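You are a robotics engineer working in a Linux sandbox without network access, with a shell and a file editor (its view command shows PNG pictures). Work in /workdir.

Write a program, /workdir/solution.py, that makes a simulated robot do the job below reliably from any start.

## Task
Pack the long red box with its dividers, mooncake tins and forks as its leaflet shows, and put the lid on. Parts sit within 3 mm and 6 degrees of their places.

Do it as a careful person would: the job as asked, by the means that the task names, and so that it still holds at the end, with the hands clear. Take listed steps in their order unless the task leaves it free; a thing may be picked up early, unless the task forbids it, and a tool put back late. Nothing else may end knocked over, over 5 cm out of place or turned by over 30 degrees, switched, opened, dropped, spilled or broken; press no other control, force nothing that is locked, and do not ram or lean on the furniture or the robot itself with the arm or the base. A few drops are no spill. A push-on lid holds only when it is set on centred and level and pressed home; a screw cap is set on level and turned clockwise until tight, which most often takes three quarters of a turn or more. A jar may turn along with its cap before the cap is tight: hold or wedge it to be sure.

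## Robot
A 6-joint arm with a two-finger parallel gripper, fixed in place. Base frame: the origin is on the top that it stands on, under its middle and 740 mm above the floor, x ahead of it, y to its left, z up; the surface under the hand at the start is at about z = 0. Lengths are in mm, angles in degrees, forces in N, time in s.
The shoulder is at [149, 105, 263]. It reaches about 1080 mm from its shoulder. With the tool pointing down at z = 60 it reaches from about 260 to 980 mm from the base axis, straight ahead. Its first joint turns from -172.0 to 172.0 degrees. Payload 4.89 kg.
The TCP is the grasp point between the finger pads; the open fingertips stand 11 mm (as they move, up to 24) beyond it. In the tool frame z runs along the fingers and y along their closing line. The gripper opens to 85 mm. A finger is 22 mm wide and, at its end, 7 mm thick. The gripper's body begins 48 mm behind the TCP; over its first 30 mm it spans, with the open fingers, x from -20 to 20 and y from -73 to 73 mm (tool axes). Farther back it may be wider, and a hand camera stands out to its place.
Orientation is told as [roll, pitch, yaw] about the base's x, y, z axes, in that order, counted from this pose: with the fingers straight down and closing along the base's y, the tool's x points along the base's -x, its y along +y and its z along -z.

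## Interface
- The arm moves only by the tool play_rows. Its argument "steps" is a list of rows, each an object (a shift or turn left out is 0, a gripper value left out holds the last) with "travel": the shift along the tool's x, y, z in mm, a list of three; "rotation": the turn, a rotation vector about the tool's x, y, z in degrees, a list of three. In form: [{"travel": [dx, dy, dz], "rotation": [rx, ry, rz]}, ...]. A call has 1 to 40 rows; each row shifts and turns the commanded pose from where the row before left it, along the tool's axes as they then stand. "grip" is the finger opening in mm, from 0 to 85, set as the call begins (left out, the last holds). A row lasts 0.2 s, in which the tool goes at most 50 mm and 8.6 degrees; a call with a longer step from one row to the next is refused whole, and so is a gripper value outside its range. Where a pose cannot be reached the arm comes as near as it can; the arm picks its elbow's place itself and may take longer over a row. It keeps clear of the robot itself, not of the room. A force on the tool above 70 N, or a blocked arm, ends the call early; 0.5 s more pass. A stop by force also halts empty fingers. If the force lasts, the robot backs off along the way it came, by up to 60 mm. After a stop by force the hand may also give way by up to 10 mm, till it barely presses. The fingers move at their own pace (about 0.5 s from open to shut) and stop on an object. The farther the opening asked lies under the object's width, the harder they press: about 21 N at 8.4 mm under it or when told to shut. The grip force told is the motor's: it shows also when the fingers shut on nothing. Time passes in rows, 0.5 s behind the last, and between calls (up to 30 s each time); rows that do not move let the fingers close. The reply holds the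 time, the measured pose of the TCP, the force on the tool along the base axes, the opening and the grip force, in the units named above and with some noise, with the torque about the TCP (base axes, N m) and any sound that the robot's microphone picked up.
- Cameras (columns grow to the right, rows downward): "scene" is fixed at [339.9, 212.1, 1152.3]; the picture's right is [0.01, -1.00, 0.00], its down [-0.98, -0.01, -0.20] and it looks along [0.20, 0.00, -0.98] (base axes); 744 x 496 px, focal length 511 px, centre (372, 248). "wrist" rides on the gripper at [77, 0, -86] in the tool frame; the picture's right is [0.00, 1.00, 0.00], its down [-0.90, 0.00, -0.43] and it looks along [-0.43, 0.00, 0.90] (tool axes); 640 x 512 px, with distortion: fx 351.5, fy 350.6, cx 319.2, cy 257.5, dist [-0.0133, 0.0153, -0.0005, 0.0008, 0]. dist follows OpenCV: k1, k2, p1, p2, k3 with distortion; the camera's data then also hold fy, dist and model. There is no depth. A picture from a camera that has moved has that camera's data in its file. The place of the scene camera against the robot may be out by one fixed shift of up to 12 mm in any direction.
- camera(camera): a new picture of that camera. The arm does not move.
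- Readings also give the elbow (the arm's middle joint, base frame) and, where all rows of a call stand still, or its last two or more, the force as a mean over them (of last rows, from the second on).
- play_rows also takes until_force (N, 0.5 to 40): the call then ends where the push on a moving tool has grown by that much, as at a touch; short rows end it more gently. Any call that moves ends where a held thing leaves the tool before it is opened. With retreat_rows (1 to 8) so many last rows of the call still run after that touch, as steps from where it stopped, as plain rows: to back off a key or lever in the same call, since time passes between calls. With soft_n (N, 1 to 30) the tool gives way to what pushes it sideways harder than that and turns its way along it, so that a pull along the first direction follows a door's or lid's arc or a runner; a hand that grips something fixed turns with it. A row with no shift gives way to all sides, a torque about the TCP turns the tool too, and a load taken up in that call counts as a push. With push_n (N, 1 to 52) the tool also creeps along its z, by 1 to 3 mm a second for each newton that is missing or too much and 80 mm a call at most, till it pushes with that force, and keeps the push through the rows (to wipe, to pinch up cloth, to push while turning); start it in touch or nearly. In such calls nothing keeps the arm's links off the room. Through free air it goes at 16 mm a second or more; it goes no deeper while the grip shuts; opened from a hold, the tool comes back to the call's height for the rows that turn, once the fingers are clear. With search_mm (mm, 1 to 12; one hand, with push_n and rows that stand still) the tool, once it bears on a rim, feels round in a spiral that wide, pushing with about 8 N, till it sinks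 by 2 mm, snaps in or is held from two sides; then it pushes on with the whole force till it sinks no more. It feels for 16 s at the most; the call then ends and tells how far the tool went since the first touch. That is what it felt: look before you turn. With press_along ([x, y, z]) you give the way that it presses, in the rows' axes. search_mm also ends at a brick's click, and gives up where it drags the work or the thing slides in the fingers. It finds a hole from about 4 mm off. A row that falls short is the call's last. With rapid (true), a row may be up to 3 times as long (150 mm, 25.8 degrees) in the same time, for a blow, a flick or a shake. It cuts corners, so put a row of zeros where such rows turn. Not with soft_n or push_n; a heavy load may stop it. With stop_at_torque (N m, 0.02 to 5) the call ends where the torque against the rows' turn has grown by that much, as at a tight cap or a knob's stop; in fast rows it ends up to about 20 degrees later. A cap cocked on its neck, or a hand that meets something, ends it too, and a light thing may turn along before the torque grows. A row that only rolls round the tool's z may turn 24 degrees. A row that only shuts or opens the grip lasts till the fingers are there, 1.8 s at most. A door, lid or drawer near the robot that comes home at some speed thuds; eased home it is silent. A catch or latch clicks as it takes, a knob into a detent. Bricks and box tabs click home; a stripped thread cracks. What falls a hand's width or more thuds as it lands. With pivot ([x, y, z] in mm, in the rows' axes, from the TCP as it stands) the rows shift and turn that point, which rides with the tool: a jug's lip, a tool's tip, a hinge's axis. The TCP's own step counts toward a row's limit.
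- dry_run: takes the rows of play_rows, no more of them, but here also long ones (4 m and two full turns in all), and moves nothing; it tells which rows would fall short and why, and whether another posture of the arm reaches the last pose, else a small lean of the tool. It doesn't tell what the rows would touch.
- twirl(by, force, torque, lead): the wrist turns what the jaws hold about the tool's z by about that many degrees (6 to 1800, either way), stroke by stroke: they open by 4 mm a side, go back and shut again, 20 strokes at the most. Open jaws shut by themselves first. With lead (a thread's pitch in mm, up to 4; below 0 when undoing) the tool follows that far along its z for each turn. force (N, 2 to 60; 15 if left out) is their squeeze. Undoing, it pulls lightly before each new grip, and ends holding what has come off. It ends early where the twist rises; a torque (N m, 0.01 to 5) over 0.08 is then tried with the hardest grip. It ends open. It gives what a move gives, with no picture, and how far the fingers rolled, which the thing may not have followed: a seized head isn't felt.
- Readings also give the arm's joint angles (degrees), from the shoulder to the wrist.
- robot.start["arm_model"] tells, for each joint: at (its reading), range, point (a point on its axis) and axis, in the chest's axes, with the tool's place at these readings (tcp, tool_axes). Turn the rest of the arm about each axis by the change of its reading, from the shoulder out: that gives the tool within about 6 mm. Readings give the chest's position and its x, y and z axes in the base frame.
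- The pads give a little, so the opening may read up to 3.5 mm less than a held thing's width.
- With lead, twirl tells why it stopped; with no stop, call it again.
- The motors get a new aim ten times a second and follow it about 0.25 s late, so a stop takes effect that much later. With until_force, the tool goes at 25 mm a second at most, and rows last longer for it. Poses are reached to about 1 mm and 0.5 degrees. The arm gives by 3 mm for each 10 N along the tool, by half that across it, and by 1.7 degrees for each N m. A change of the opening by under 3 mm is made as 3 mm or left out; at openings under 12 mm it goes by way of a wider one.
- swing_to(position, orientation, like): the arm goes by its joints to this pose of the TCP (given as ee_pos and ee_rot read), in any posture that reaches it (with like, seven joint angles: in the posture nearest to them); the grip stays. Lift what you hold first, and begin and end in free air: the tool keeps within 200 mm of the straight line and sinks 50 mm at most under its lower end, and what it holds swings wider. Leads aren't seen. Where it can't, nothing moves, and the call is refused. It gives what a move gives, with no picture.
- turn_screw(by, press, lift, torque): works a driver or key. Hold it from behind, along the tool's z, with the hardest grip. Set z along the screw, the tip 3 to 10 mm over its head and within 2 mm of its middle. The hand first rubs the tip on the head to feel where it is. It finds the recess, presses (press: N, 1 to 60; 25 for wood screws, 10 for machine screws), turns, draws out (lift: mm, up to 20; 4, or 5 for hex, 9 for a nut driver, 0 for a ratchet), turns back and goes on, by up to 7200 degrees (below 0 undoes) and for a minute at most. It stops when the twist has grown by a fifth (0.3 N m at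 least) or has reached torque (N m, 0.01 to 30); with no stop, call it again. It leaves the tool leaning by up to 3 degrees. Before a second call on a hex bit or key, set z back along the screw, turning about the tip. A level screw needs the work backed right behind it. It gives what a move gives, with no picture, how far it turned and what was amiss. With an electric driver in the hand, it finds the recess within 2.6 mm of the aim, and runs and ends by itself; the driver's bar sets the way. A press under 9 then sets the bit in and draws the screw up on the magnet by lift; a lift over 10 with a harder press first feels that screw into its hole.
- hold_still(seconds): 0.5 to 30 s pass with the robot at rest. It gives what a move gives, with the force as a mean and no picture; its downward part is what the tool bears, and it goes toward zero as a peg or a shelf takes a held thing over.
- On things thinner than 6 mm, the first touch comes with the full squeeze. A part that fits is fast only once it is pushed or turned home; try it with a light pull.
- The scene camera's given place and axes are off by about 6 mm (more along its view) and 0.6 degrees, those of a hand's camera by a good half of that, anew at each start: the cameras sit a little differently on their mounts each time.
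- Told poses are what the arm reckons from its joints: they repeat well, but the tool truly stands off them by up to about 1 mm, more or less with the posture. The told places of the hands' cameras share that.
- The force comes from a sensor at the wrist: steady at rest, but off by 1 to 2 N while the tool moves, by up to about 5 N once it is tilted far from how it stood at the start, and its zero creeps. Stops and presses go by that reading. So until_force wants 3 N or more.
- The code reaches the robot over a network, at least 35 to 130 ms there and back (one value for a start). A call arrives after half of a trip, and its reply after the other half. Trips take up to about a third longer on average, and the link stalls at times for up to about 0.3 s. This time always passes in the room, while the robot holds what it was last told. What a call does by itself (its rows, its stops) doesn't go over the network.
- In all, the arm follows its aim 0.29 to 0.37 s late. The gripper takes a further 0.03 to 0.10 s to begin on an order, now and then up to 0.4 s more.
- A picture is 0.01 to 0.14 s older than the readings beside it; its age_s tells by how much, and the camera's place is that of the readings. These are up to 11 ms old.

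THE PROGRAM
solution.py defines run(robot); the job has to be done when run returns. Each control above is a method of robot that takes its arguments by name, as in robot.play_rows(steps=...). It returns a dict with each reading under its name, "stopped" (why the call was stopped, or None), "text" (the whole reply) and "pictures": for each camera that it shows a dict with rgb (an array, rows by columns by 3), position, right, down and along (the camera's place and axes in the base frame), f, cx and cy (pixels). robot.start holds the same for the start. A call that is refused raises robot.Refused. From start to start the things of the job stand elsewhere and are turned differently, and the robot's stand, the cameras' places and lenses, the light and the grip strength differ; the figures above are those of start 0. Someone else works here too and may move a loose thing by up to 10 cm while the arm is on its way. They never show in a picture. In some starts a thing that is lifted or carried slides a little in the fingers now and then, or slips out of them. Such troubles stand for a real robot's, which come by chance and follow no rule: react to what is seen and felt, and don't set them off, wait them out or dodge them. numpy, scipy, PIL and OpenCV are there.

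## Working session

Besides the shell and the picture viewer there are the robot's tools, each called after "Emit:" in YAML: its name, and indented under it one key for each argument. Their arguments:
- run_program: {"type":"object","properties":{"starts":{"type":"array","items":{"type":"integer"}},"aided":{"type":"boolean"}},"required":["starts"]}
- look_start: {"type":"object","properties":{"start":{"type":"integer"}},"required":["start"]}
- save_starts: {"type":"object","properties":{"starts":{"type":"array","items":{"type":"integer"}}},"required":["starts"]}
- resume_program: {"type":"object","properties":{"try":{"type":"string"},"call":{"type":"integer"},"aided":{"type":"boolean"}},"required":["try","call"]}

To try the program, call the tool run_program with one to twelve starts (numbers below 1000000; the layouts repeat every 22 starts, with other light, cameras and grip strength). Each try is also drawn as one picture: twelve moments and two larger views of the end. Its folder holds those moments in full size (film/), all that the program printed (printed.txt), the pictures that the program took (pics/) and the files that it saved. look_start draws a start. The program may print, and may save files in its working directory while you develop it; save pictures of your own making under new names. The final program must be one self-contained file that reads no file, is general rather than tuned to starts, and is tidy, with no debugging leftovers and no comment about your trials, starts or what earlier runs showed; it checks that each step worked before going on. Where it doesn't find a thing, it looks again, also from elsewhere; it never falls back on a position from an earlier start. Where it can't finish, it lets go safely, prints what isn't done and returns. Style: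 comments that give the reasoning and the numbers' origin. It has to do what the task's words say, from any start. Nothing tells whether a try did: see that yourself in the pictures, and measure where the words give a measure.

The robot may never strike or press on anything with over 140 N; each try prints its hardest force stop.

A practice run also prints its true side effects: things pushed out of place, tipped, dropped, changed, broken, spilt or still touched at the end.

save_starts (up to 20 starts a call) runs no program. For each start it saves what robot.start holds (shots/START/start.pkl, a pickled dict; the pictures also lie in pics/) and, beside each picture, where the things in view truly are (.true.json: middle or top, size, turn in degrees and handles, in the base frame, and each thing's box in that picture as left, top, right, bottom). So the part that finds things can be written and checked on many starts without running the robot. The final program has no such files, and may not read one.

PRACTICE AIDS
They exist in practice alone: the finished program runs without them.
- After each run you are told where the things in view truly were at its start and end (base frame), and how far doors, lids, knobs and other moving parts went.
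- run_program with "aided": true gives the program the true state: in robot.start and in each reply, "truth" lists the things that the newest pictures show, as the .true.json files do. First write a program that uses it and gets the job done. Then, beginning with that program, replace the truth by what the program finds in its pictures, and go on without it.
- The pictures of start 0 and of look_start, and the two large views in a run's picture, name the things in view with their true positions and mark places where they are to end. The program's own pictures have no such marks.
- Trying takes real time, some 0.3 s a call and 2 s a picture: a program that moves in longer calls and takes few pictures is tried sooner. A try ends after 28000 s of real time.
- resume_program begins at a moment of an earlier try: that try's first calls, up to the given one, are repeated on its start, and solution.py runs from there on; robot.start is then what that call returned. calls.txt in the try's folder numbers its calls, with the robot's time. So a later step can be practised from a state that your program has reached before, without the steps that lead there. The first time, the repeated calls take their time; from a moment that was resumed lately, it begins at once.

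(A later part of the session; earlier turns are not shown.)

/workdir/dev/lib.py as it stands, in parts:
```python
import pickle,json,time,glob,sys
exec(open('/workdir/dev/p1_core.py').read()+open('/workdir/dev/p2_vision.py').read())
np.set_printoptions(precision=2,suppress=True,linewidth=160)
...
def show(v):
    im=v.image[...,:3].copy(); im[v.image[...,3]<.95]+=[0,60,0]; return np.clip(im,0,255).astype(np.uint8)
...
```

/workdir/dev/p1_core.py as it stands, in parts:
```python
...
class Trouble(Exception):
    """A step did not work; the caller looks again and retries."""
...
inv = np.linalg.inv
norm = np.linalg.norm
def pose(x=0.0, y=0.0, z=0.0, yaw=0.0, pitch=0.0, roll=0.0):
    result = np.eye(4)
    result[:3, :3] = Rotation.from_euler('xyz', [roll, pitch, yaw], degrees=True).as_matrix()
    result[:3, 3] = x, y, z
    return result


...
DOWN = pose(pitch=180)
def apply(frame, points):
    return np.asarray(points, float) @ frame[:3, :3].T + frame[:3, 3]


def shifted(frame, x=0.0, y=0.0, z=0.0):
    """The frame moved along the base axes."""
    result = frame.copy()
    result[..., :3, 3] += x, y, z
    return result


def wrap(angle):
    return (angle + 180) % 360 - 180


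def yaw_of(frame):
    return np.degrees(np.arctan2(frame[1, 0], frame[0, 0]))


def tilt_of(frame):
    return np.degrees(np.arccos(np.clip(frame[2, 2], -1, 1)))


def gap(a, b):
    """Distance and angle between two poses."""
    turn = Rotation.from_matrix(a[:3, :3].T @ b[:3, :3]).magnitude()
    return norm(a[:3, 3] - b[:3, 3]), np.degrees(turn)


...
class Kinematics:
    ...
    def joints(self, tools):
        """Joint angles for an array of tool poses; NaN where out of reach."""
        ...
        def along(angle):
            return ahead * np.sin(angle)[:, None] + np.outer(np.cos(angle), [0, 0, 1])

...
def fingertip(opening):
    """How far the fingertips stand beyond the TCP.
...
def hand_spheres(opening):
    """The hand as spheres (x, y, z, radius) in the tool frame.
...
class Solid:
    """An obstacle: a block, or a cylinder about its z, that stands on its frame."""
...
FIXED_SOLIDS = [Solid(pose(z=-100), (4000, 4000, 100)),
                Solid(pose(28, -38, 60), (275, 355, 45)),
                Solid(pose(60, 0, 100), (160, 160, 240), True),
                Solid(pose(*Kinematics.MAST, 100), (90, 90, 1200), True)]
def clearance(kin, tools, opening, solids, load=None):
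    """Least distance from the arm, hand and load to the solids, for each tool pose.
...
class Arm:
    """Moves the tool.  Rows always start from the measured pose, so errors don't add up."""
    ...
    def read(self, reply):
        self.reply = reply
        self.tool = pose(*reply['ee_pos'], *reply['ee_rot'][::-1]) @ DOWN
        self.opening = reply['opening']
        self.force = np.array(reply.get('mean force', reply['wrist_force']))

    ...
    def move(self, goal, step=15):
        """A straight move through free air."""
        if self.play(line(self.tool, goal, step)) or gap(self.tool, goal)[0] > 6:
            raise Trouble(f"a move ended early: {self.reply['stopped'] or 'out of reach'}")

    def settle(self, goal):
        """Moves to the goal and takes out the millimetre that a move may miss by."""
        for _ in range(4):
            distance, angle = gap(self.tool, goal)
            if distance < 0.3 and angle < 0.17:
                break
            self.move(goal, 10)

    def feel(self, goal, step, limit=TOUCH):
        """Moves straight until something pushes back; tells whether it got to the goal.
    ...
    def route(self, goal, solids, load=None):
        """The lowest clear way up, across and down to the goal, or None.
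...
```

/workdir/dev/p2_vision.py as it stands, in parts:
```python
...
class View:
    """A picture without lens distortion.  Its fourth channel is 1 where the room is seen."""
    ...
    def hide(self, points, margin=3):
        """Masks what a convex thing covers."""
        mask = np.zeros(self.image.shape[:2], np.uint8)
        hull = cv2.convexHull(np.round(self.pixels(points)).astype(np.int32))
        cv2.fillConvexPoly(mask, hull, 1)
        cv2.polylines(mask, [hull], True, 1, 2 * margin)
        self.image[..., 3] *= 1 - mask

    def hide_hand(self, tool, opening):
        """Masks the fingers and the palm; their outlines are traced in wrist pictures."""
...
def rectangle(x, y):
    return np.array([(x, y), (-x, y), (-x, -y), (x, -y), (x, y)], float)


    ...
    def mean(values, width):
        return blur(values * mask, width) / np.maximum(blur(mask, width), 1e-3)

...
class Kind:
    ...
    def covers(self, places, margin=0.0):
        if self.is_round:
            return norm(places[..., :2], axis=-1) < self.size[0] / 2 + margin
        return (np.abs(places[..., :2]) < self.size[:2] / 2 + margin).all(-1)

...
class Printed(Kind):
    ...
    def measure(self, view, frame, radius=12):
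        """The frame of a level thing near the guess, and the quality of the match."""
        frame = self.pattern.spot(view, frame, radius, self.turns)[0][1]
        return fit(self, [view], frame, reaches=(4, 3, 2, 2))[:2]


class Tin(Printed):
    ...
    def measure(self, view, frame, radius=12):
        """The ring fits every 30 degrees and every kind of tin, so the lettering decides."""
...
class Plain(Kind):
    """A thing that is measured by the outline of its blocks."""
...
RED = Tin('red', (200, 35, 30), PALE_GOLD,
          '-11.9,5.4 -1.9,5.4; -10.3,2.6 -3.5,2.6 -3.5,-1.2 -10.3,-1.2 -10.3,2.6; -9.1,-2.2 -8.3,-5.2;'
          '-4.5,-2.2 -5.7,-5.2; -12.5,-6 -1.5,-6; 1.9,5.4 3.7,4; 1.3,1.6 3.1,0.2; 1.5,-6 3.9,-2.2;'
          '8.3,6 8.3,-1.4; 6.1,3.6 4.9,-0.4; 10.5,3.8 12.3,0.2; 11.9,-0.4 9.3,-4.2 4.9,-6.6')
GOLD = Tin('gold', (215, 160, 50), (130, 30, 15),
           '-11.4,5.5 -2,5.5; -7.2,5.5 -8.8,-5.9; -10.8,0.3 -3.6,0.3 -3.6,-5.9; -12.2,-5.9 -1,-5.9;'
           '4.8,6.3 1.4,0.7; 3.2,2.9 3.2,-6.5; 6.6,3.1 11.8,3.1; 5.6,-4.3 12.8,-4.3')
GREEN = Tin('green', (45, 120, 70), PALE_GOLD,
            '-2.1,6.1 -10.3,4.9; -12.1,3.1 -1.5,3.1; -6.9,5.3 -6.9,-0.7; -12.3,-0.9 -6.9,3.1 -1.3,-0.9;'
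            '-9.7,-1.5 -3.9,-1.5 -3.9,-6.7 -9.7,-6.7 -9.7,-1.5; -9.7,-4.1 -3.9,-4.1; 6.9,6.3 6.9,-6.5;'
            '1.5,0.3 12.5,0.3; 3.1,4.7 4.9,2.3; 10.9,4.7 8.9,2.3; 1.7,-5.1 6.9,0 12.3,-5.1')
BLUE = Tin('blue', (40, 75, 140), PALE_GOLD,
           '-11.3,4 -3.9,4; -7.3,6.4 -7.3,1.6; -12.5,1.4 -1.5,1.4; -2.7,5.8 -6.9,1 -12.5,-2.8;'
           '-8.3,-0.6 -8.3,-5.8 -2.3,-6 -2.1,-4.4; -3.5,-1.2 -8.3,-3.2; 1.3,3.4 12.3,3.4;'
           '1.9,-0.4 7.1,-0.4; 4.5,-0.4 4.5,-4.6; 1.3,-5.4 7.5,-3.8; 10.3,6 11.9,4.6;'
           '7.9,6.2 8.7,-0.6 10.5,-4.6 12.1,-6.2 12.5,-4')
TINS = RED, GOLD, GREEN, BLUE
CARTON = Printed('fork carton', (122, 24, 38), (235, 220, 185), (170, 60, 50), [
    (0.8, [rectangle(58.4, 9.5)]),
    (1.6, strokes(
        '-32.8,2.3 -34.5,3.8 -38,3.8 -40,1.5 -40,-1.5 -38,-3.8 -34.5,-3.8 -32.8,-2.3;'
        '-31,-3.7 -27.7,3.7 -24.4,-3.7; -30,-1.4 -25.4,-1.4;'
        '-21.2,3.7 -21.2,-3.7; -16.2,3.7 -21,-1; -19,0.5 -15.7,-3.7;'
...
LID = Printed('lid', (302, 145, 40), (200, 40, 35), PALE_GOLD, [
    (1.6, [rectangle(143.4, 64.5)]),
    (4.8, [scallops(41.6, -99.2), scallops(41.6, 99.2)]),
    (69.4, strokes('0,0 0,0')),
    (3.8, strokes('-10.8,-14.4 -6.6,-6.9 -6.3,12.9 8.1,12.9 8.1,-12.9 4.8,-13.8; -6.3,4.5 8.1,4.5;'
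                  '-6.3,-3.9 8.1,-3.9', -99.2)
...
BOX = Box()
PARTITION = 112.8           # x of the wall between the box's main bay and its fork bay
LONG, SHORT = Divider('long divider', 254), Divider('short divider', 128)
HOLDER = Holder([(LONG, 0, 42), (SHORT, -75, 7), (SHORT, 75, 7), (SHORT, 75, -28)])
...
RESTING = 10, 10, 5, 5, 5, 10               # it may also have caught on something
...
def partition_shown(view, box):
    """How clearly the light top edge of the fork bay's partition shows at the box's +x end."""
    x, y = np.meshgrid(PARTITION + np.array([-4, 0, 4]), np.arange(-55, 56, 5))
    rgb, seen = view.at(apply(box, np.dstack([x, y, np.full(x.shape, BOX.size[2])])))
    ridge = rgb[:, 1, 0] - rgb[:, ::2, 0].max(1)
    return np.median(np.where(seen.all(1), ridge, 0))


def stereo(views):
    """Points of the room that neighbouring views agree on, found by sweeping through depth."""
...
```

```bash
cd /workdir/dev; cat > p3_bench.py <<'E'


# --------------------------------------------------------------------------
# What is where
# --------------------------------------------------------------------------

class Thing:
    def __init__(self, kind, frame):
        self.kind, self.frame = kind, frame
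        self.in_box = False

    @property
    def position(self):
        return self.frame[:3, 3]

    def corners(self):
        return apply(self.frame, self.kind.corners())

    def solids(self):
        if self.kind is BOX:
            walls = ([(x, 0, 3, 134) for x in (-144.7, PARTITION, 144.7)]
                     + [(0, y, 292, 3) for y in (-65.7, 65.7)])
            return ([Solid(self.frame @ pose(x, y), (*size, 34)) for x, y, *size in walls]
                    + [Solid(self.frame, (302, 145, FLOOR))])
        knob = [Solid(self.frame, (28, 28, 64), True)] if self.kind is LID else []
        return [self.kind.solid(self.frame)] + knob


class Cloud:
    """Whatever else stands on the table (leaflets, posts, its raised edge), as points."""

    def __init__(self, points):
        self.tree = cKDTree(points)

    def distance(self, points):
        # The points are good to about 3 mm; far ones don't matter.
        return np.minimum(self.tree.query(points, distance_upper_bound=120)[0], 120) - 3


class Bench:
    """Keeps track of the things, and looks for them."""

    # How many there are of each kind that is searched for; the dividers come with their holder.
    WANTED = {LID: 1, BOX: 1, HOLDER: 1, CARTON: 1, RED: 2, GOLD: 2, GREEN: 2, BLUE: 2}

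    def __init__(self, robot):
        self.robot, self.arm = robot, Arm(robot)
        self.things, self.held = [], None
        self.points = np.zeros((0, 3))
        self.mount = np.eye(4)
        self.camera = inv(self.arm.tool) @ View(robot.start['pictures']['wrist']).told
        # The scene camera is aimed at the work.
        scene = View(robot.start['pictures']['scene'])
        self.middle = scene.eye - scene.camera[:3, 2] * scene.eye[2] / scene.camera[2, 2]
        self.start = self.arm.tool
        # Until the table has been surveyed, only the air from the starting height up counts as free.
        self.unknown = [Solid(pose(), (4000, 4000, self.start[2, 3] - 30))]

    def all(self, kind):
        return [thing for thing in self.things if thing.kind is kind]

    @property
    def box(self):
        return self.all(BOX)[0]

    def solids(self, without=()):
        return ([solid for thing in self.things if thing is not self.held and thing not in without
                 for solid in thing.solids()] + self.unknown + [Cloud(self.points)])

    def screens(self, subject):
        """What may hide part of a thing's outline."""
        return [solid for thing in self.things
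                if thing is not subject and norm(thing.position - subject.position) < 300
                for solid in thing.solids()]

    def load(self):
        """Points of the thing in the hand, in the tool frame."""
        if self.held is None:
            return None
        corners = apply(self.held.in_hand, self.held.kind.corners())
        if self.held.kind.is_round:
            return corners
        return np.vstack([np.linspace(corners[k], corners[(k + 2) % 8], 9) for k in range(8)])

    def travel(self, goal):
        self.arm.travel(goal, self.solids(), self.load())

    def strain(self, tools):
        """How awkward each tool pose is, on a scale where a degree of lean counts 1.

        A wall may stand right behind the table, so the hand should stay over the
        ground that the robot and the things found enclose.
        """
        q = np.nan_to_num(self.arm.kin.joints(tools))
        now = np.nan_to_num(self.arm.kin.joints(self.arm.tool[None]))[0]
        ground = np.vstack([self.middle, self.start[:3, 3], self.arm.kin.origin, (0, 100, 0)]
                           + [thing.corners() for thing in self.things])
        sides = ConvexHull(ground[:, :2]).equations
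        bulk = hand_spheres(85)[-8:]
        centres = bulk[:, :3] @ tools[:, :2, :3].transpose(0, 2, 1) + tools[:, None, :2, 3]
        beyond = ((centres @ sides[:, :2].T + sides[:, 2]).max(2) + bulk[:, 3]).max(1)
        return (np.degrees(np.arccos(np.clip(-tools[:, 2, 2], -1, 1)))
                + 0.02 * np.abs(q[:, 5] - now[5]) + 0.5 * np.maximum(np.abs(q[:, 2] - 86) - 64, 0)
                + 0.5 * np.maximum(beyond - 50, 0))

    # ----- looking

    def look(self):
        view = View(self.robot.camera(camera='wrist')['pictures']['wrist'], self.mount)
        view.hide_hand(self.arm.tool, self.arm.opening)
        return view

    def look_at(self, points, distance, avoid=(), yaw=None):
        """Takes the wrist camera to where it sees the points, and not from the places to avoid."""
        target = points.mean(0)
        # The fingers hide the picture's lower corners, so the aim lies 11 degrees above its middle.
        aim = apply(self.camera, distance * np.array([0, -0.19, 0.98]))
        turns = np.array(list(itertools.product(np.arange(0, 360, 15.0), range(-45, 46, 15))))
        tools = np.array([pose(*target, *turn) @ DOWN @ pose(*-aim) for turn in turns])
        cameras = tools @ self.camera
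        seen = (points - cameras[:, None, :3, 3]) @ cameras[:, :3, :3]
        across, down = np.abs(seen[..., 0]) / seen[..., 2], seen[..., 1] / seen[..., 2]
        hidden = (across > 0.85) | (np.abs(down) > 0.68) | ((down > 0.12) & (across > 0.33))
        sight = (cameras[:, :3, 3] - target) / distance
        room = clearance(self.arm.kin, tools, 85, self.solids(), self.load())
        cost = (0.6 * self.strain(tools) + 0.4 * np.degrees(np.arccos(sight[:, 2].clip(-1, 1)))
                + 60 * hidden.mean(1) + np.maximum(40 - room, 0))
        if yaw is not None:
            cost += 0.3 * np.abs(wrap(turns[:, 0] - yaw))
        for eye in avoid:
            # Glare is gone some 25 degrees away.
            cost += 120 * np.maximum(0.45 - norm(sight - (eye - target) / norm(eye - target), axis=1), 0)
        for best in np.argsort(cost)[:6]:
            if room[best] > 15 and self.arm.route(tools[best], self.solids(), self.load()) is not None:
                self.travel(tools[best])
                if self.held is None and self.arm.opening < 80:
                    self.arm.grip(85)
                return self.look()
        raise Trouble('there is no place to look from')

    def notice(self, kind, frame):
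        """Enters a thing, unless one is known there."""
        if any(thing.kind.covers(apply(inv(thing.frame), frame[:3, 3])) for thing in self.things
               if thing.kind is kind or (thing.kind is LID and kind is not CARTON)):
            return
        if len(self.all(kind)) < self.WANTED[kind]:
            self.things.append(Thing(kind, frame))

    def detect(self, view, centre):
        """Enters the things that a view shows and that are still missing."""
        for kind in self.missing():
            for likeness, frame in kind.spot(view, (*centre[:2], 0), 420, 3):
                if kind is HOLDER:
                    fits = [fit(divider, [view], frame @ slot, screens=[HOLDER.solid(frame)])
                            for divider, slot in HOLDER.slots]
                    if likeness > 0.5 and not self.all(HOLDER) and min(f[1] for f in fits) > Plain.GOOD:
                        self.things += [Thing(HOLDER, frame)] + [
                            Thing(divider, frame @ slot) for divider, slot in HOLDER.slots]
                    continue
                frame, quality = kind.measure(view, frame)
                # The lid has the box's outline, but not its partition.
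                if kind is BOX and max(partition_shown(view, frame @ pose(yaw=turn))
                                       for turn in (0, 180)) < 12:
                    continue
                if quality > kind.GOOD:
                    self.notice(kind, frame)

    def missing(self):
        return [kind for kind, count in self.WANTED.items() if len(self.all(kind)) < count]

    def overview(self, target, distance=520, avoid=()):
        """Three pictures round a corner, for the things in view and for all that stands tall."""
        views = [self.look_at(target + np.pad(rectangle(130, 130)[:4], ((0, 0), (0, 1))), distance, avoid)]
        here = self.arm.tool
        # Steps of 45 mm across the line of sight; of each two, the one with more room is taken.
        for axis in self.camera[:3, :2].T:
            steps = np.array([here @ pose(*axis * side) for side in (-45, 45)])
            room = np.minimum(clearance(self.arm.kin, steps, 85, self.solids()), 40)
            if room.max() > 0:
                self.travel(steps[(room - self.strain(steps)).argmax()])
                views.append(self.look())
        for view in views[::2]:
            self.detect(view, target)
        if len(views) == 3:
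            self.add_points(stereo(views))
        return views[0]

    def add_points(self, points):
        """Keeps the points above the table that have company and aren't the robot's own."""
        points = points[(points[:, 2] > 30) & (points[:, 2] < self.start[2, 3])]
        points = points[np.min([solid.distance(points) for solid in FIXED_SOLIDS[1:]], 0) > 25]
        company = cKDTree(points).query_ball_point(points, 7, return_length=True)
        cells = np.unique(np.round(points[company >= 10] / 4), axis=0)
        self.points = np.vstack([self.points, 4 * cells])
        self.drop_points()

    def drop_points(self):
        """The job's own things are kept track of one by one, as they will move."""
        for thing in self.things:
            for solid in thing.solids():
                self.points = self.points[solid.distance(self.points) > 14]

    def hints(self):
        """Where the scene camera suggests that the missing things are, then places all round."""
        scene = View(self.robot.camera(camera='scene')['pictures']['scene'])
        hits = [(likeness, frame[:3, 3]) for kind in self.missing()
                for likeness, frame in kind.spot(scene, self.middle, 700, self.WANTED[kind])
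                if likeness > 0.45 and not any(norm(thing.position - frame[:3, 3]) < 50
                                               for thing in self.all(kind))]
        return ([place for _, place in sorted(hits, key=lambda hit: -hit[0])]
                + [thing.position for thing in self.all(HOLDER)]
                + [apply(pose(*self.middle, turn), (330, 0, 0)) for turn in (0, 180, 60, 240, 120, 300)])

    def search(self, visited):
        """Takes overviews until nothing is missing; a place is looked at from two sides at most."""
        for most in (1, 2):
            while self.missing():
                for place in self.hints():
                    earlier = [eye for there, eye in visited if norm(there - place) < 120]
                    if len(earlier) < most:
                        break
                else:
                    break
                try:
                    visited.append((place, self.overview(place, avoid=earlier).eye))
                except Trouble:
                    visited.append((place, place + (0, 0, 1)))
        if self.missing():
            raise Trouble('not found: ' + ', '.join(map(str, self.missing())))

    def survey(self):
        """Finds all things and obstacles, and calibrates the wrist camera on the box."""
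        visited = [(self.middle, self.overview(self.middle).eye)]
        self.search(visited)
        # Obstacles matter wherever the hand will work.
        for thing in self.things:
            if min(norm(place - thing.position) for place, _ in visited) > 230:
                visited.append((thing.position, self.overview(thing.position).eye))
        # The leaflet's top is out of such views, so the nearest tall thing gets one of its own.
        tall = self.points[self.points[:, 2] > 120]
        if len(tall):
            near = norm(tall - self.middle, axis=1)
            self.overview(np.append(tall[near < near.min() + 200, :2].mean(0), 150), 480)
        self.unknown = []
        self.calibrate()

    def calibrate(self):
        box = self.box
        for _ in range(3):
            self.locate(box)
            yaw = yaw_of(box.frame)
            views = [self.look_at(apply(box.frame, BOX.corners() * 0.5 + (x, 0, 10)), distance, yaw=yaw + turn)
                     for x, distance, turn in ((-50, 220, 90), (50, 220, 90), (0, 300, 180),
                                               (50, 200, 270), (-50, 280, 270), (0, 190, 0))]
            self.mount, frame, quality = calibrate(views, box.frame)
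            if quality > Plain.GOOD:
                box.frame = max((frame, frame @ pose(yaw=180)),
                                key=lambda turned: sum(partition_shown(view, turned) for view in views))
                return
            self.mount = np.eye(4)
        raise Trouble('the views of the box do not agree')

    # ----- following the things

    def moved(self, thing, frame):
        """Enters a thing's new frame; what stands in it has gone along."""
        for other in self.things:
            inside = thing.kind.covers(apply(inv(thing.frame), other.position)) and other.position[2] > 3
            if thing.kind in (BOX, HOLDER) and inside and other not in (thing, self.held):
                other.frame = frame @ inv(thing.frame) @ other.frame
        thing.frame = frame

    def confirm(self, thing, view, spread=(4, 4, 1e-3, 1e-3, 1e-3, 2)):
        """Measures a thing that should be where it was; tells whether it is."""
        frame, quality, _ = fit(thing.kind, [view], thing.frame, spread, (7, 4, 3, 2, 2), self.screens(thing))
        if quality > thing.kind.GOOD:
            self.moved(thing, frame)
        return quality > thing.kind.GOOD

    def recognise(self, thing, view):
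        """Measures a thing at or near its last place; someone may have moved it by up to 100 mm."""
        kind, old = thing.kind, thing.frame
        if isinstance(kind, Plain):
            if self.confirm(thing, view):
                return True
        guesses = [old] if isinstance(kind, Printed) else []
        for level in sorted({old[2, 3], 0}, reverse=True):
            guesses += [frame for _, frame in kind.spot(view, (*old[:2, 3], level), 140, 3)]
        for guess in guesses:
            frame, quality = kind.measure(view, guess)
            if quality > kind.GOOD and not any(
                    other is not thing and kind.covers(apply(inv(other.frame), frame[:3, 3]), 5)
                    for other in self.all(kind) + self.all(LID) * (kind is BOX)):
                if isinstance(kind, Plain) and abs(yaw_of(inv(old) @ frame)) > 90:
                    frame = frame @ pose(yaw=180)
                self.moved(thing, frame)
                return True
        return False

    def locate(self, thing):
        """Looks at a thing from close by; failing that, from other sides and from farther off."""
        distance = 150 + 0.4 * thing.kind.size[0]
        eyes = []
        for farther in (0, 60, 150, 220):
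            view = self.look_at(thing.corners(), distance + farther, eyes)
            if self.recognise(thing, view):
                self.drop_points()
                return view
            eyes.append(view.eye)
        raise Trouble(f'the {thing.kind} is not where it was')
E
cat > p4_job.py <<'E'


# --------------------------------------------------------------------------
# The job
# --------------------------------------------------------------------------

class Grip:
    """How a kind of part is taken."""

    def __init__(self, width, wide, tight, loose, tips, offsets, yaws, spread, drop=0):
        """width is the part's between the pads; wide, tight and loose are the openings asked to
        come, to hold and to let go; tips is the fingertips' height on the part; offsets and yaws
        are where along it and how turned the hand may be; spread is how far it may then sit off
        in the fingers; drop is how far above its seat it may be let go."""
        self.width, self.wide, self.tight, self.loose = width, wide, tight, loose
        self.spread, self.drop = spread, drop
        choices = list(itertools.product(offsets, yaws, (0, 6, -6, 12, -12, 20, -20, 30, -30, 40, -40)))
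        # The hand leans about its closing line, which lowers one corner of the 22 mm pads.
        self.holds = np.array([pose(0, 0, tips + 11 * np.sin(np.radians(abs(lean))), yaw)
                               @ pose(-offset, pitch=lean) @ DOWN @ pose(z=-fingertip(width))
                               for offset, yaw, lean in choices])
        self.cost = np.array([0.4 * abs(offset - offsets[0]) for offset, _, _ in choices])


# Tins and carton are held by the part that stands above the box's rim.  The carton cracks in a
# full grip, so it gets 2.5 mm of squeeze, about 7 N.  A divider is held off its middle, so that
# the camera sees its near end and the fingers stay clear of the divider that it crosses.
TIN_GRIP = Grip(51, 68, 41, 58, 30.5, [0], np.arange(0, 360, 7.5), (3, 3, 3, 4, 4, 4), drop=2)
GRIPS = {**dict.fromkeys(TINS, TIN_GRIP),
         LONG: Grip(3, 18, 0, 13, 11, [42, 55, 70], (0, 180), (3, 0.5, 2, 0.3, 2, 0.4)),
         SHORT: Grip(3, 18, 0, 13, 11, [20, 26, 34, -20, -28], (0, 180), (3, 0.5, 2, 0.3, 2, 0.4)),
         CARTON: Grip(24, 40, 21.5, 33, 25, [0, 10, -10, 20, -20], (0, 180), (3, 1, 3, 1, 4, 1), drop=7),
         LID: Grip(28, 50, 15, 45, 45, [0], (90, 270, 75, 105, 255, 285), (2, 2, 2, 3, 2, 3))}

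# The leaflet's steps, with each part's place in the box's frame, whose +x end is the fork bay.
# The main bay's middle is at x = -16 and the long divider's notches are 63.5 mm apart.
COLUMNS = -16 + 63.5 * np.array([-1.5, -0.5, 0.5, 1.5])
PLAN = ([(LONG, pose(-16, 0, FLOOR))]
        + [(SHORT, pose(-16 + 63.5 * notch, 0, FLOOR, 90)) for notch in (-1, 0, 1)]
        + [(tin, pose(COLUMNS[column], 32.4 * row, FLOOR)) for tin, column, row in (
            (GOLD, 2, 1), (GOLD, 1, -1), (RED, 3, 1), (RED, 0, -1),
            (BLUE, 0, 1), (BLUE, 3, -1), (GREEN, 1, 1), (GREEN, 2, -1))]
        + [(CARTON, pose(128.8, 0, FLOOR, 90)), (LID, pose(z=12))])


class Packer:
    TRIES = 6

    def __init__(self, robot):
        self.bench = Bench(robot)
        self.arm = self.bench.arm
        self.done = []

    # ----- planning

    def room(self, thing, tools, opening, heights):
        """Clearance from the box or holder and their contents, and from everything else."""
        bench = self.bench
        exact = [other for other in bench.things if other is not thing
                 and (other.kind in (BOX, HOLDER) or other.position[2] > 3)]
        groups = [solid for other in exact for solid in other.solids()], bench.solids(exact + [thing])
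        return [np.min([clearance(self.arm.kin, shifted(tools, z=height), opening, solids)
                        for height in heights], 0) for solids in groups]

    def effort(self, thing, tools, opening, heights):
        """The cost of working at each tool pose; infinite where there is no room."""
        exact, rough = self.room(thing, tools, opening, heights)
        cost = self.bench.strain(tools) + 2 * np.maximum(18 - rough, 0) + 2 * np.maximum(2.5 - exact, 0)
        return np.where((exact > 0.8) & (rough > 0), cost, np.inf)

    def choose(self, thing, goals):
        """The best hold (tool pose in the thing's frame) and the number of the goal that it suits."""
        grip = GRIPS[thing.kind]
        take = grip.cost + self.effort(thing, thing.frame @ grip.holds, grip.wide, (0, 25, 50))
        holds, take = grip.holds[take < np.inf], take[take < np.inf]
        if not len(holds):
            raise Trouble(f'the {thing.kind} cannot be reached')
        costs = np.array([take + self.effort(thing, goal @ holds, grip.loose, (grip.drop, 30, 60))
                          for goal in goals])
        goal, hold = np.unravel_index(costs.argmin(), costs.shape)
        return (holds[hold], goal) if costs.min() < np.inf else (None, None)

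    def free_spots(self, thing):
        """Places on the open table between the things, in easy reach, for a change of grip."""
        bench, kin = self.bench, self.arm.kin
        x, y = np.meshgrid(*[np.arange(-450, 451, 20)] * 2)
        spots = bench.box.position + np.column_stack([x.ravel(), y.ravel(), np.zeros(x.size)])
        sides = ConvexHull(np.vstack([other.corners() for other in bench.things])[:, :2]).equations
        spots = spots[(spots[:, :2] @ sides[:, :2].T + sides[:, 2]).max(1) < -25]
        room = np.min([solid.distance(spots + (0, 0, z)) for z in (5, 45, 90)
                       for solid in bench.solids([thing]) + FIXED_SOLIDS[1:]], 0)
        room[BOX.covers(apply(inv(bench.box.frame), spots))] = 0
        room -= thing.kind.size[0] / 2
        reach = norm(spots[:, :2] - kin.origin[:2], axis=1)
        cost = (4 * np.maximum(55 - room, 0) + np.maximum(np.abs(reach - 570) - 200, 0)
                + 0.1 * norm(spots - thing.position, axis=1))
        spots = spots[room > 15][np.argsort(cost[room > 15])[:12:4]]

        def bearing(point):
            return np.degrees(np.arctan2(point[1] - kin.origin[1], point[0] - kin.origin[0]))

        yaw = yaw_of(thing.frame) - bearing(thing.position)
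        return [pose(*spot, yaw + bearing(spot) + turn) for spot in spots for turn in (0, 45, -45)]

    # ----- handling

    def take(self, thing, hold):
        """Grips the thing and lifts it clear; tells whether it was still where it had been seen."""
        bench, arm, grip = self.bench, self.arm, GRIPS[thing.kind]
        arm.grip(grip.wide)
        bench.travel(shifted(thing.frame @ hold, z=50))
        seen = thing.frame
        if not bench.confirm(thing, bench.look()) or gap(seen, thing.frame)[0] > 5:
            return False
        target = thing.frame @ hold
        arm.settle(shifted(target, z=26))
        if not arm.feel(target, 3):
            raise Trouble(f'the fingers met something on their way to the {thing.kind}')
        arm.grip(grip.tight)
        # The pads give, so the opening may read up to 3.5 mm less than the width.
        if not grip.width - 4 < arm.opening < grip.width + 2.5:
            raise Trouble(f'the fingers did not shut on the {thing.kind}')
        bench.held, thing.in_hand = thing, inv(hold)
        arm.move(shifted(arm.tool, z=32), 6)
        return True

    def in_hand(self, thing):
        """Measures how the thing sits in the fingers; returns the view, with the thing masked."""
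        view = self.bench.look()
        pad = apply(inv(thing.in_hand), (0, 0, 15))
        frame, quality, error = fit(thing.kind, [view], self.arm.tool @ thing.in_hand,
                                    GRIPS[thing.kind].spread, (16, 12, 8, 5, 3, 2, 2), pivot=pad)
        if quality < thing.kind.GOOD:
            raise Trouble(f'the {thing.kind} does not show in the hand')
        thing.frame, thing.in_hand = frame, inv(self.arm.tool) @ frame
        view.hide(thing.corners())
        return view

    def put(self, thing, goal):
        """Sets the held thing down at goal(), which follows the box."""
        bench, arm, grip = self.bench, self.arm, GRIPS[thing.kind]
        for _ in range(3):
            hover = shifted(goal() @ inv(thing.in_hand), z=62)
            # A step towards the camera's side brings the box's edge into the picture.
            aside = -30 if thing.kind is LID else 40 * isinstance(thing.kind, Divider)
            bench.travel(shifted(hover, *aside * hover[:2, 0]))
            view = self.in_hand(thing)
            if goal()[2, 3] > 0 and not bench.confirm(bench.box, view):
                raise Trouble('the box is not where it was')
            target = goal() @ inv(thing.in_hand)
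            heights = np.arange(0, 20.0)
            clear = self.room(thing, np.array([shifted(target, z=z) for z in heights]), grip.loose, [0])[0] > 1
            target = shifted(target, z=heights[clear.argmax()] if not clear[0] else -0.5)
            arm.move(shifted(target, z=55), 25)
            arm.settle(shifted(target, z=34))
            arm.feel(target, 2)
            self.in_hand(thing)
            distance, angle = gap(thing.frame, target @ inv(arm.tool) @ arm.tool @ inv(inv(thing.in_hand)))
            if gap(arm.tool, target)[0] < 3:
                break
            arm.move(shifted(arm.tool, z=30), 6)
        arm.grip(grip.loose)
        bench.held, thing.frame = None, goal()
        arm.move(shifted(arm.tool, z=40), 8)

    def error(self, thing, place):
        """How far a thing's middle is from its place in the box, in mm and degrees."""
        middle = pose(z=thing.kind.size[2] / 2)
        return min((gap(thing.frame @ middle, self.bench.box.frame @ turned @ middle)
                    for turned in self.ways(thing.kind, place)), key=lambda error: error[1])

    @staticmethod
    def ways(kind, place):
        """A divider fits both ways round."""
        return [place, place @ pose(yaw=180)] if isinstance(kind, Divider) else [place]

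    def pack(self, kind, place):
        bench = self.bench
        thing = min((thing for thing in bench.all(kind) if thing not in self.done),
                    key=lambda thing: norm(thing.position - bench.box.position))
        for _ in range(self.TRIES):
            view = bench.locate(thing)
            distance, angle = self.error(thing, place)
            if distance < 20:
                bench.confirm(bench.box, view)
                bench.confirm(thing, view, RESTING)
                distance, angle = self.error(thing, place)
                print(f'{kind}: {distance:.1f} mm and {angle:.1f} degrees from its place')
                if distance < 2.2 and angle < 4:
                    self.done.append(thing)
                    return
            ways = self.ways(kind, place)
            hold, way = self.choose(thing, [bench.box.frame @ way for way in ways])
            if hold is not None:
                if self.take(thing, hold):
                    self.put(thing, lambda: bench.box.frame @ ways[way])
                continue
            spots = self.free_spots(thing)
            hold, spot = self.choose(thing, spots)
            if hold is None:
                raise Trouble(f'no grip suits the {kind}')
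            if self.take(thing, hold):
                self.put(thing, lambda: spots[spot])
        raise Trouble(f'the {kind} is not in its place')

    def run(self):
        self.bench.survey()
        for kind, place in PLAN:
            self.pack(kind, place)


def run(robot):
    packer = Packer(robot)
    try:
        packer.run()
    except Trouble as trouble:
        print('Not done:', trouble)
E
python - <<'E'
s=open('p2_vision.py').read()
s=s.replace("PARTITION = 112.8 ","FLOOR = 6                   # height of the box's floor\nPARTITION = 112.8 ")
open('p2_vision.py','w').write(s)
E
cat > p9_debug.py <<'E'


# ======== development only ========
import pickle, time, traceback
np.set_printoptions(precision=1, suppress=True, linewidth=160)
LOG = open('log.txt', 'w')
STATE = {'n': 0}
def log(*a):
    print(*a, file=LOG, flush=True)
def tw(m): return np.r_[m[:3, 3], Rotation.from_matrix(m[:3, :3]).as_rotvec(degrees=True)]
class Spy:
    def __init__(self, robot):
        self.robot, self.start, self.Refused = robot, robot.start, robot.Refused
    def __getattr__(self, name):
        def call(**k):
            STATE['n'] += 1
            r = getattr(self.robot, name)(**k)
            if name == 'camera': log(f"  #{STATE['n']} camera {k['camera']}")
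            elif r.get('stopped') or r.get('heard') or any('reach' in key for key in r):
                log(f"  #{STATE['n']} {name} t={r.get('time_s')} pos={r.get('ee_pos')} open={r.get('opening')} F={r.get('wrist_force')} stopped={r.get('stopped')} heard={r.get('heard')}", [(key, r[key]) for key in r if 'reach' in key])
            return r
        return call
_fit = fit
def fit(kind, views, frame, *a, **k):
    r = _fit(kind, views, frame, *a, **k)
    import sys
    who = sys._getframe(1).f_code.co_name
    if who not in ('measure', 'detect'): log(f'    fit[{who}] {kind} q={r[1]:.2f} d={tw(inv(frame) @ r[0])} sd={r[2]}')
    return r
def traced(cls, name, show):
    f = getattr(cls, name)
    def g(self, *a, **k):
        log(f"{name} #{STATE['n']} t={self.arm.reply['time_s']} cpu={time.process_time():.0f}", show(self, *a))
        if name in SAVE: dump(self.bench if hasattr(self, 'bench') else self, f"state{STATE['n']}.pkl")
        try: return f(self, *a, **k)
        except Trouble as e:
            log(f'  TROUBLE in {name}: {e}'); raise
    setattr(cls, name, g)
SAVE = ('pack',)
def dump(b, file):
    pickle.dump(dict(things=[(t.kind.name, t.frame) for t in b.things], points=b.points.astype(np.int16), mount=b.mount, middle=b.middle, start=b.start, camera=b.camera, tool=b.arm.tool), open(file, 'wb'))
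def th(t): return f'{t.kind} at {t.position} yaw {yaw_of(t.frame):.1f}'
def hd(h): return f'hold {h[:3, 3]} yaw {yaw_of(h @ DOWN):.0f} lean {tilt_of(h @ DOWN):.0f}'
traced(Bench, 'overview', lambda s, t, *a: f'{t} missing {list(map(str, s.missing()))}')
traced(Bench, 'calibrate', lambda s: f'{len(s.points)} points')
traced(Bench, 'locate', lambda s, t: th(t))
traced(Packer, 'pack', lambda s, k, p, *a: f'{k} mount {tw(s.bench.mount)}')
traced(Packer, 'take', lambda s, t, h, *a: th(t) + ' ' + hd(h))
traced(Packer, 'put', lambda s, t, g, *a: f'open {s.arm.opening} grip {s.arm.reply["grip_force"]}')
_run = run
def run(robot):
    _run(Spy(robot))
    log(f'end cpu={time.process_time():.0f}')
E
cat > build.sh <<'E'
#!/bin/bash
cd /workdir/dev
cat p1_core.py p2_vision.py p3_bench.py p4_job.py > ../solution.py
[ "$1" = final ] || cat p9_debug.py >> ../solution.py
python -c "import ast;ast.parse(open('../solution.py').read())" && python -m pyflakes ../solution.py 2>/dev/null; wc -l ../solution.py
E
chmod +x build.sh; ./build.sh
```

```text
1562 ../solution.py
```

Emit:
run_program:
  starts: [0]

```text
start 0: the program ran to its end; ended at 277 s after 164 calls; force stops 0; side effects: moon cross is still touched; picture: runs/011_start0/film.png
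truly, at the start (base frame, mm): long red box middle [455.0, 213.0, 17.0], turned -139.0 degrees; long gold divider middle [324.0, -121.0, 18.0], turned -36.0 degrees; short gold divider middle [243.0, -106.0, 18.0], turned -36.0 degrees; short gold divider middle [365.0, -193.0, 18.0], turned -36.0 degrees; short gold divider middle [345.0, -222.0, 18.0], turned -36.0 degrees; fork carton middle [355.0, -6.0, 19.0], turned -84.0 degrees; red mooncake tin middle [719.0, 235.0, 21.0], turned 99.0 degrees; red mooncake tin middle [758.0, 329.0, 21.0], turned 136.0 degrees; gold mooncake tin middle [555.0, 477.0, 21.0], turned 153.0 degrees; gold mooncake tin middle [742.0, 489.0, 21.0], turned -62.0 degrees; green mooncake tin middle [935.0, 323.0, 21.0], turned 33.0 degrees; green mooncake tin middle [822.0, 285.0, 21.0], turned 153.0 degrees; blue mooncake tin middle [804.0, 170.0, 21.0], turned 85.0 degrees; blue mooncake tin middle [1013.0, 226.0, 21.0], turned 84.0 degrees; long red lid middle [588.0, -30.0, 32.0], turned -142.0 degrees; gift set leaflet middle [758.0, -169.0, 133.0], turned -133.0 degrees
truly, at the end (base frame, mm): long red box middle [455.0, 212.0, 17.0], turned -140.0 degrees; long gold divider middle [467.0, 222.0, 19.0], turned -140.0 degrees; short gold divider middle [517.0, 262.0, 33.0], turned 131.0 degrees; short gold divider middle [365.0, -193.0, 18.0], turned -36.0 degrees; short gold divider middle [345.0, -222.0, 18.0], turned -36.0 degrees; fork carton middle [355.0, -6.0, 19.0], turned -84.0 degrees; red mooncake tin middle [719.0, 235.0, 21.0], turned 99.0 degrees; red mooncake tin middle [758.0, 329.0, 21.0], turned 136.0 degrees; gold mooncake tin middle [555.0, 477.0, 21.0], turned 153.0 degrees; gold mooncake tin middle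 [742.0, 489.0, 21.0], turned -62.0 degrees; green mooncake tin middle [935.0, 323.0, 21.0], turned 33.0 degrees; green mooncake tin middle [822.0, 285.0, 21.0], turned 153.0 degrees; blue mooncake tin middle [804.0, 170.0, 21.0], turned 85.0 degrees; blue mooncake tin middle [1013.0, 226.0, 21.0], turned 84.0 degrees; long red lid middle [588.0, -30.0, 32.0], turned -142.0 degrees
long divider: 3.0 mm and 1.1 degrees from its place
long divider: 0.8 mm and 0.1 degrees from its place
Not done: the short divider does not show in the hand
```

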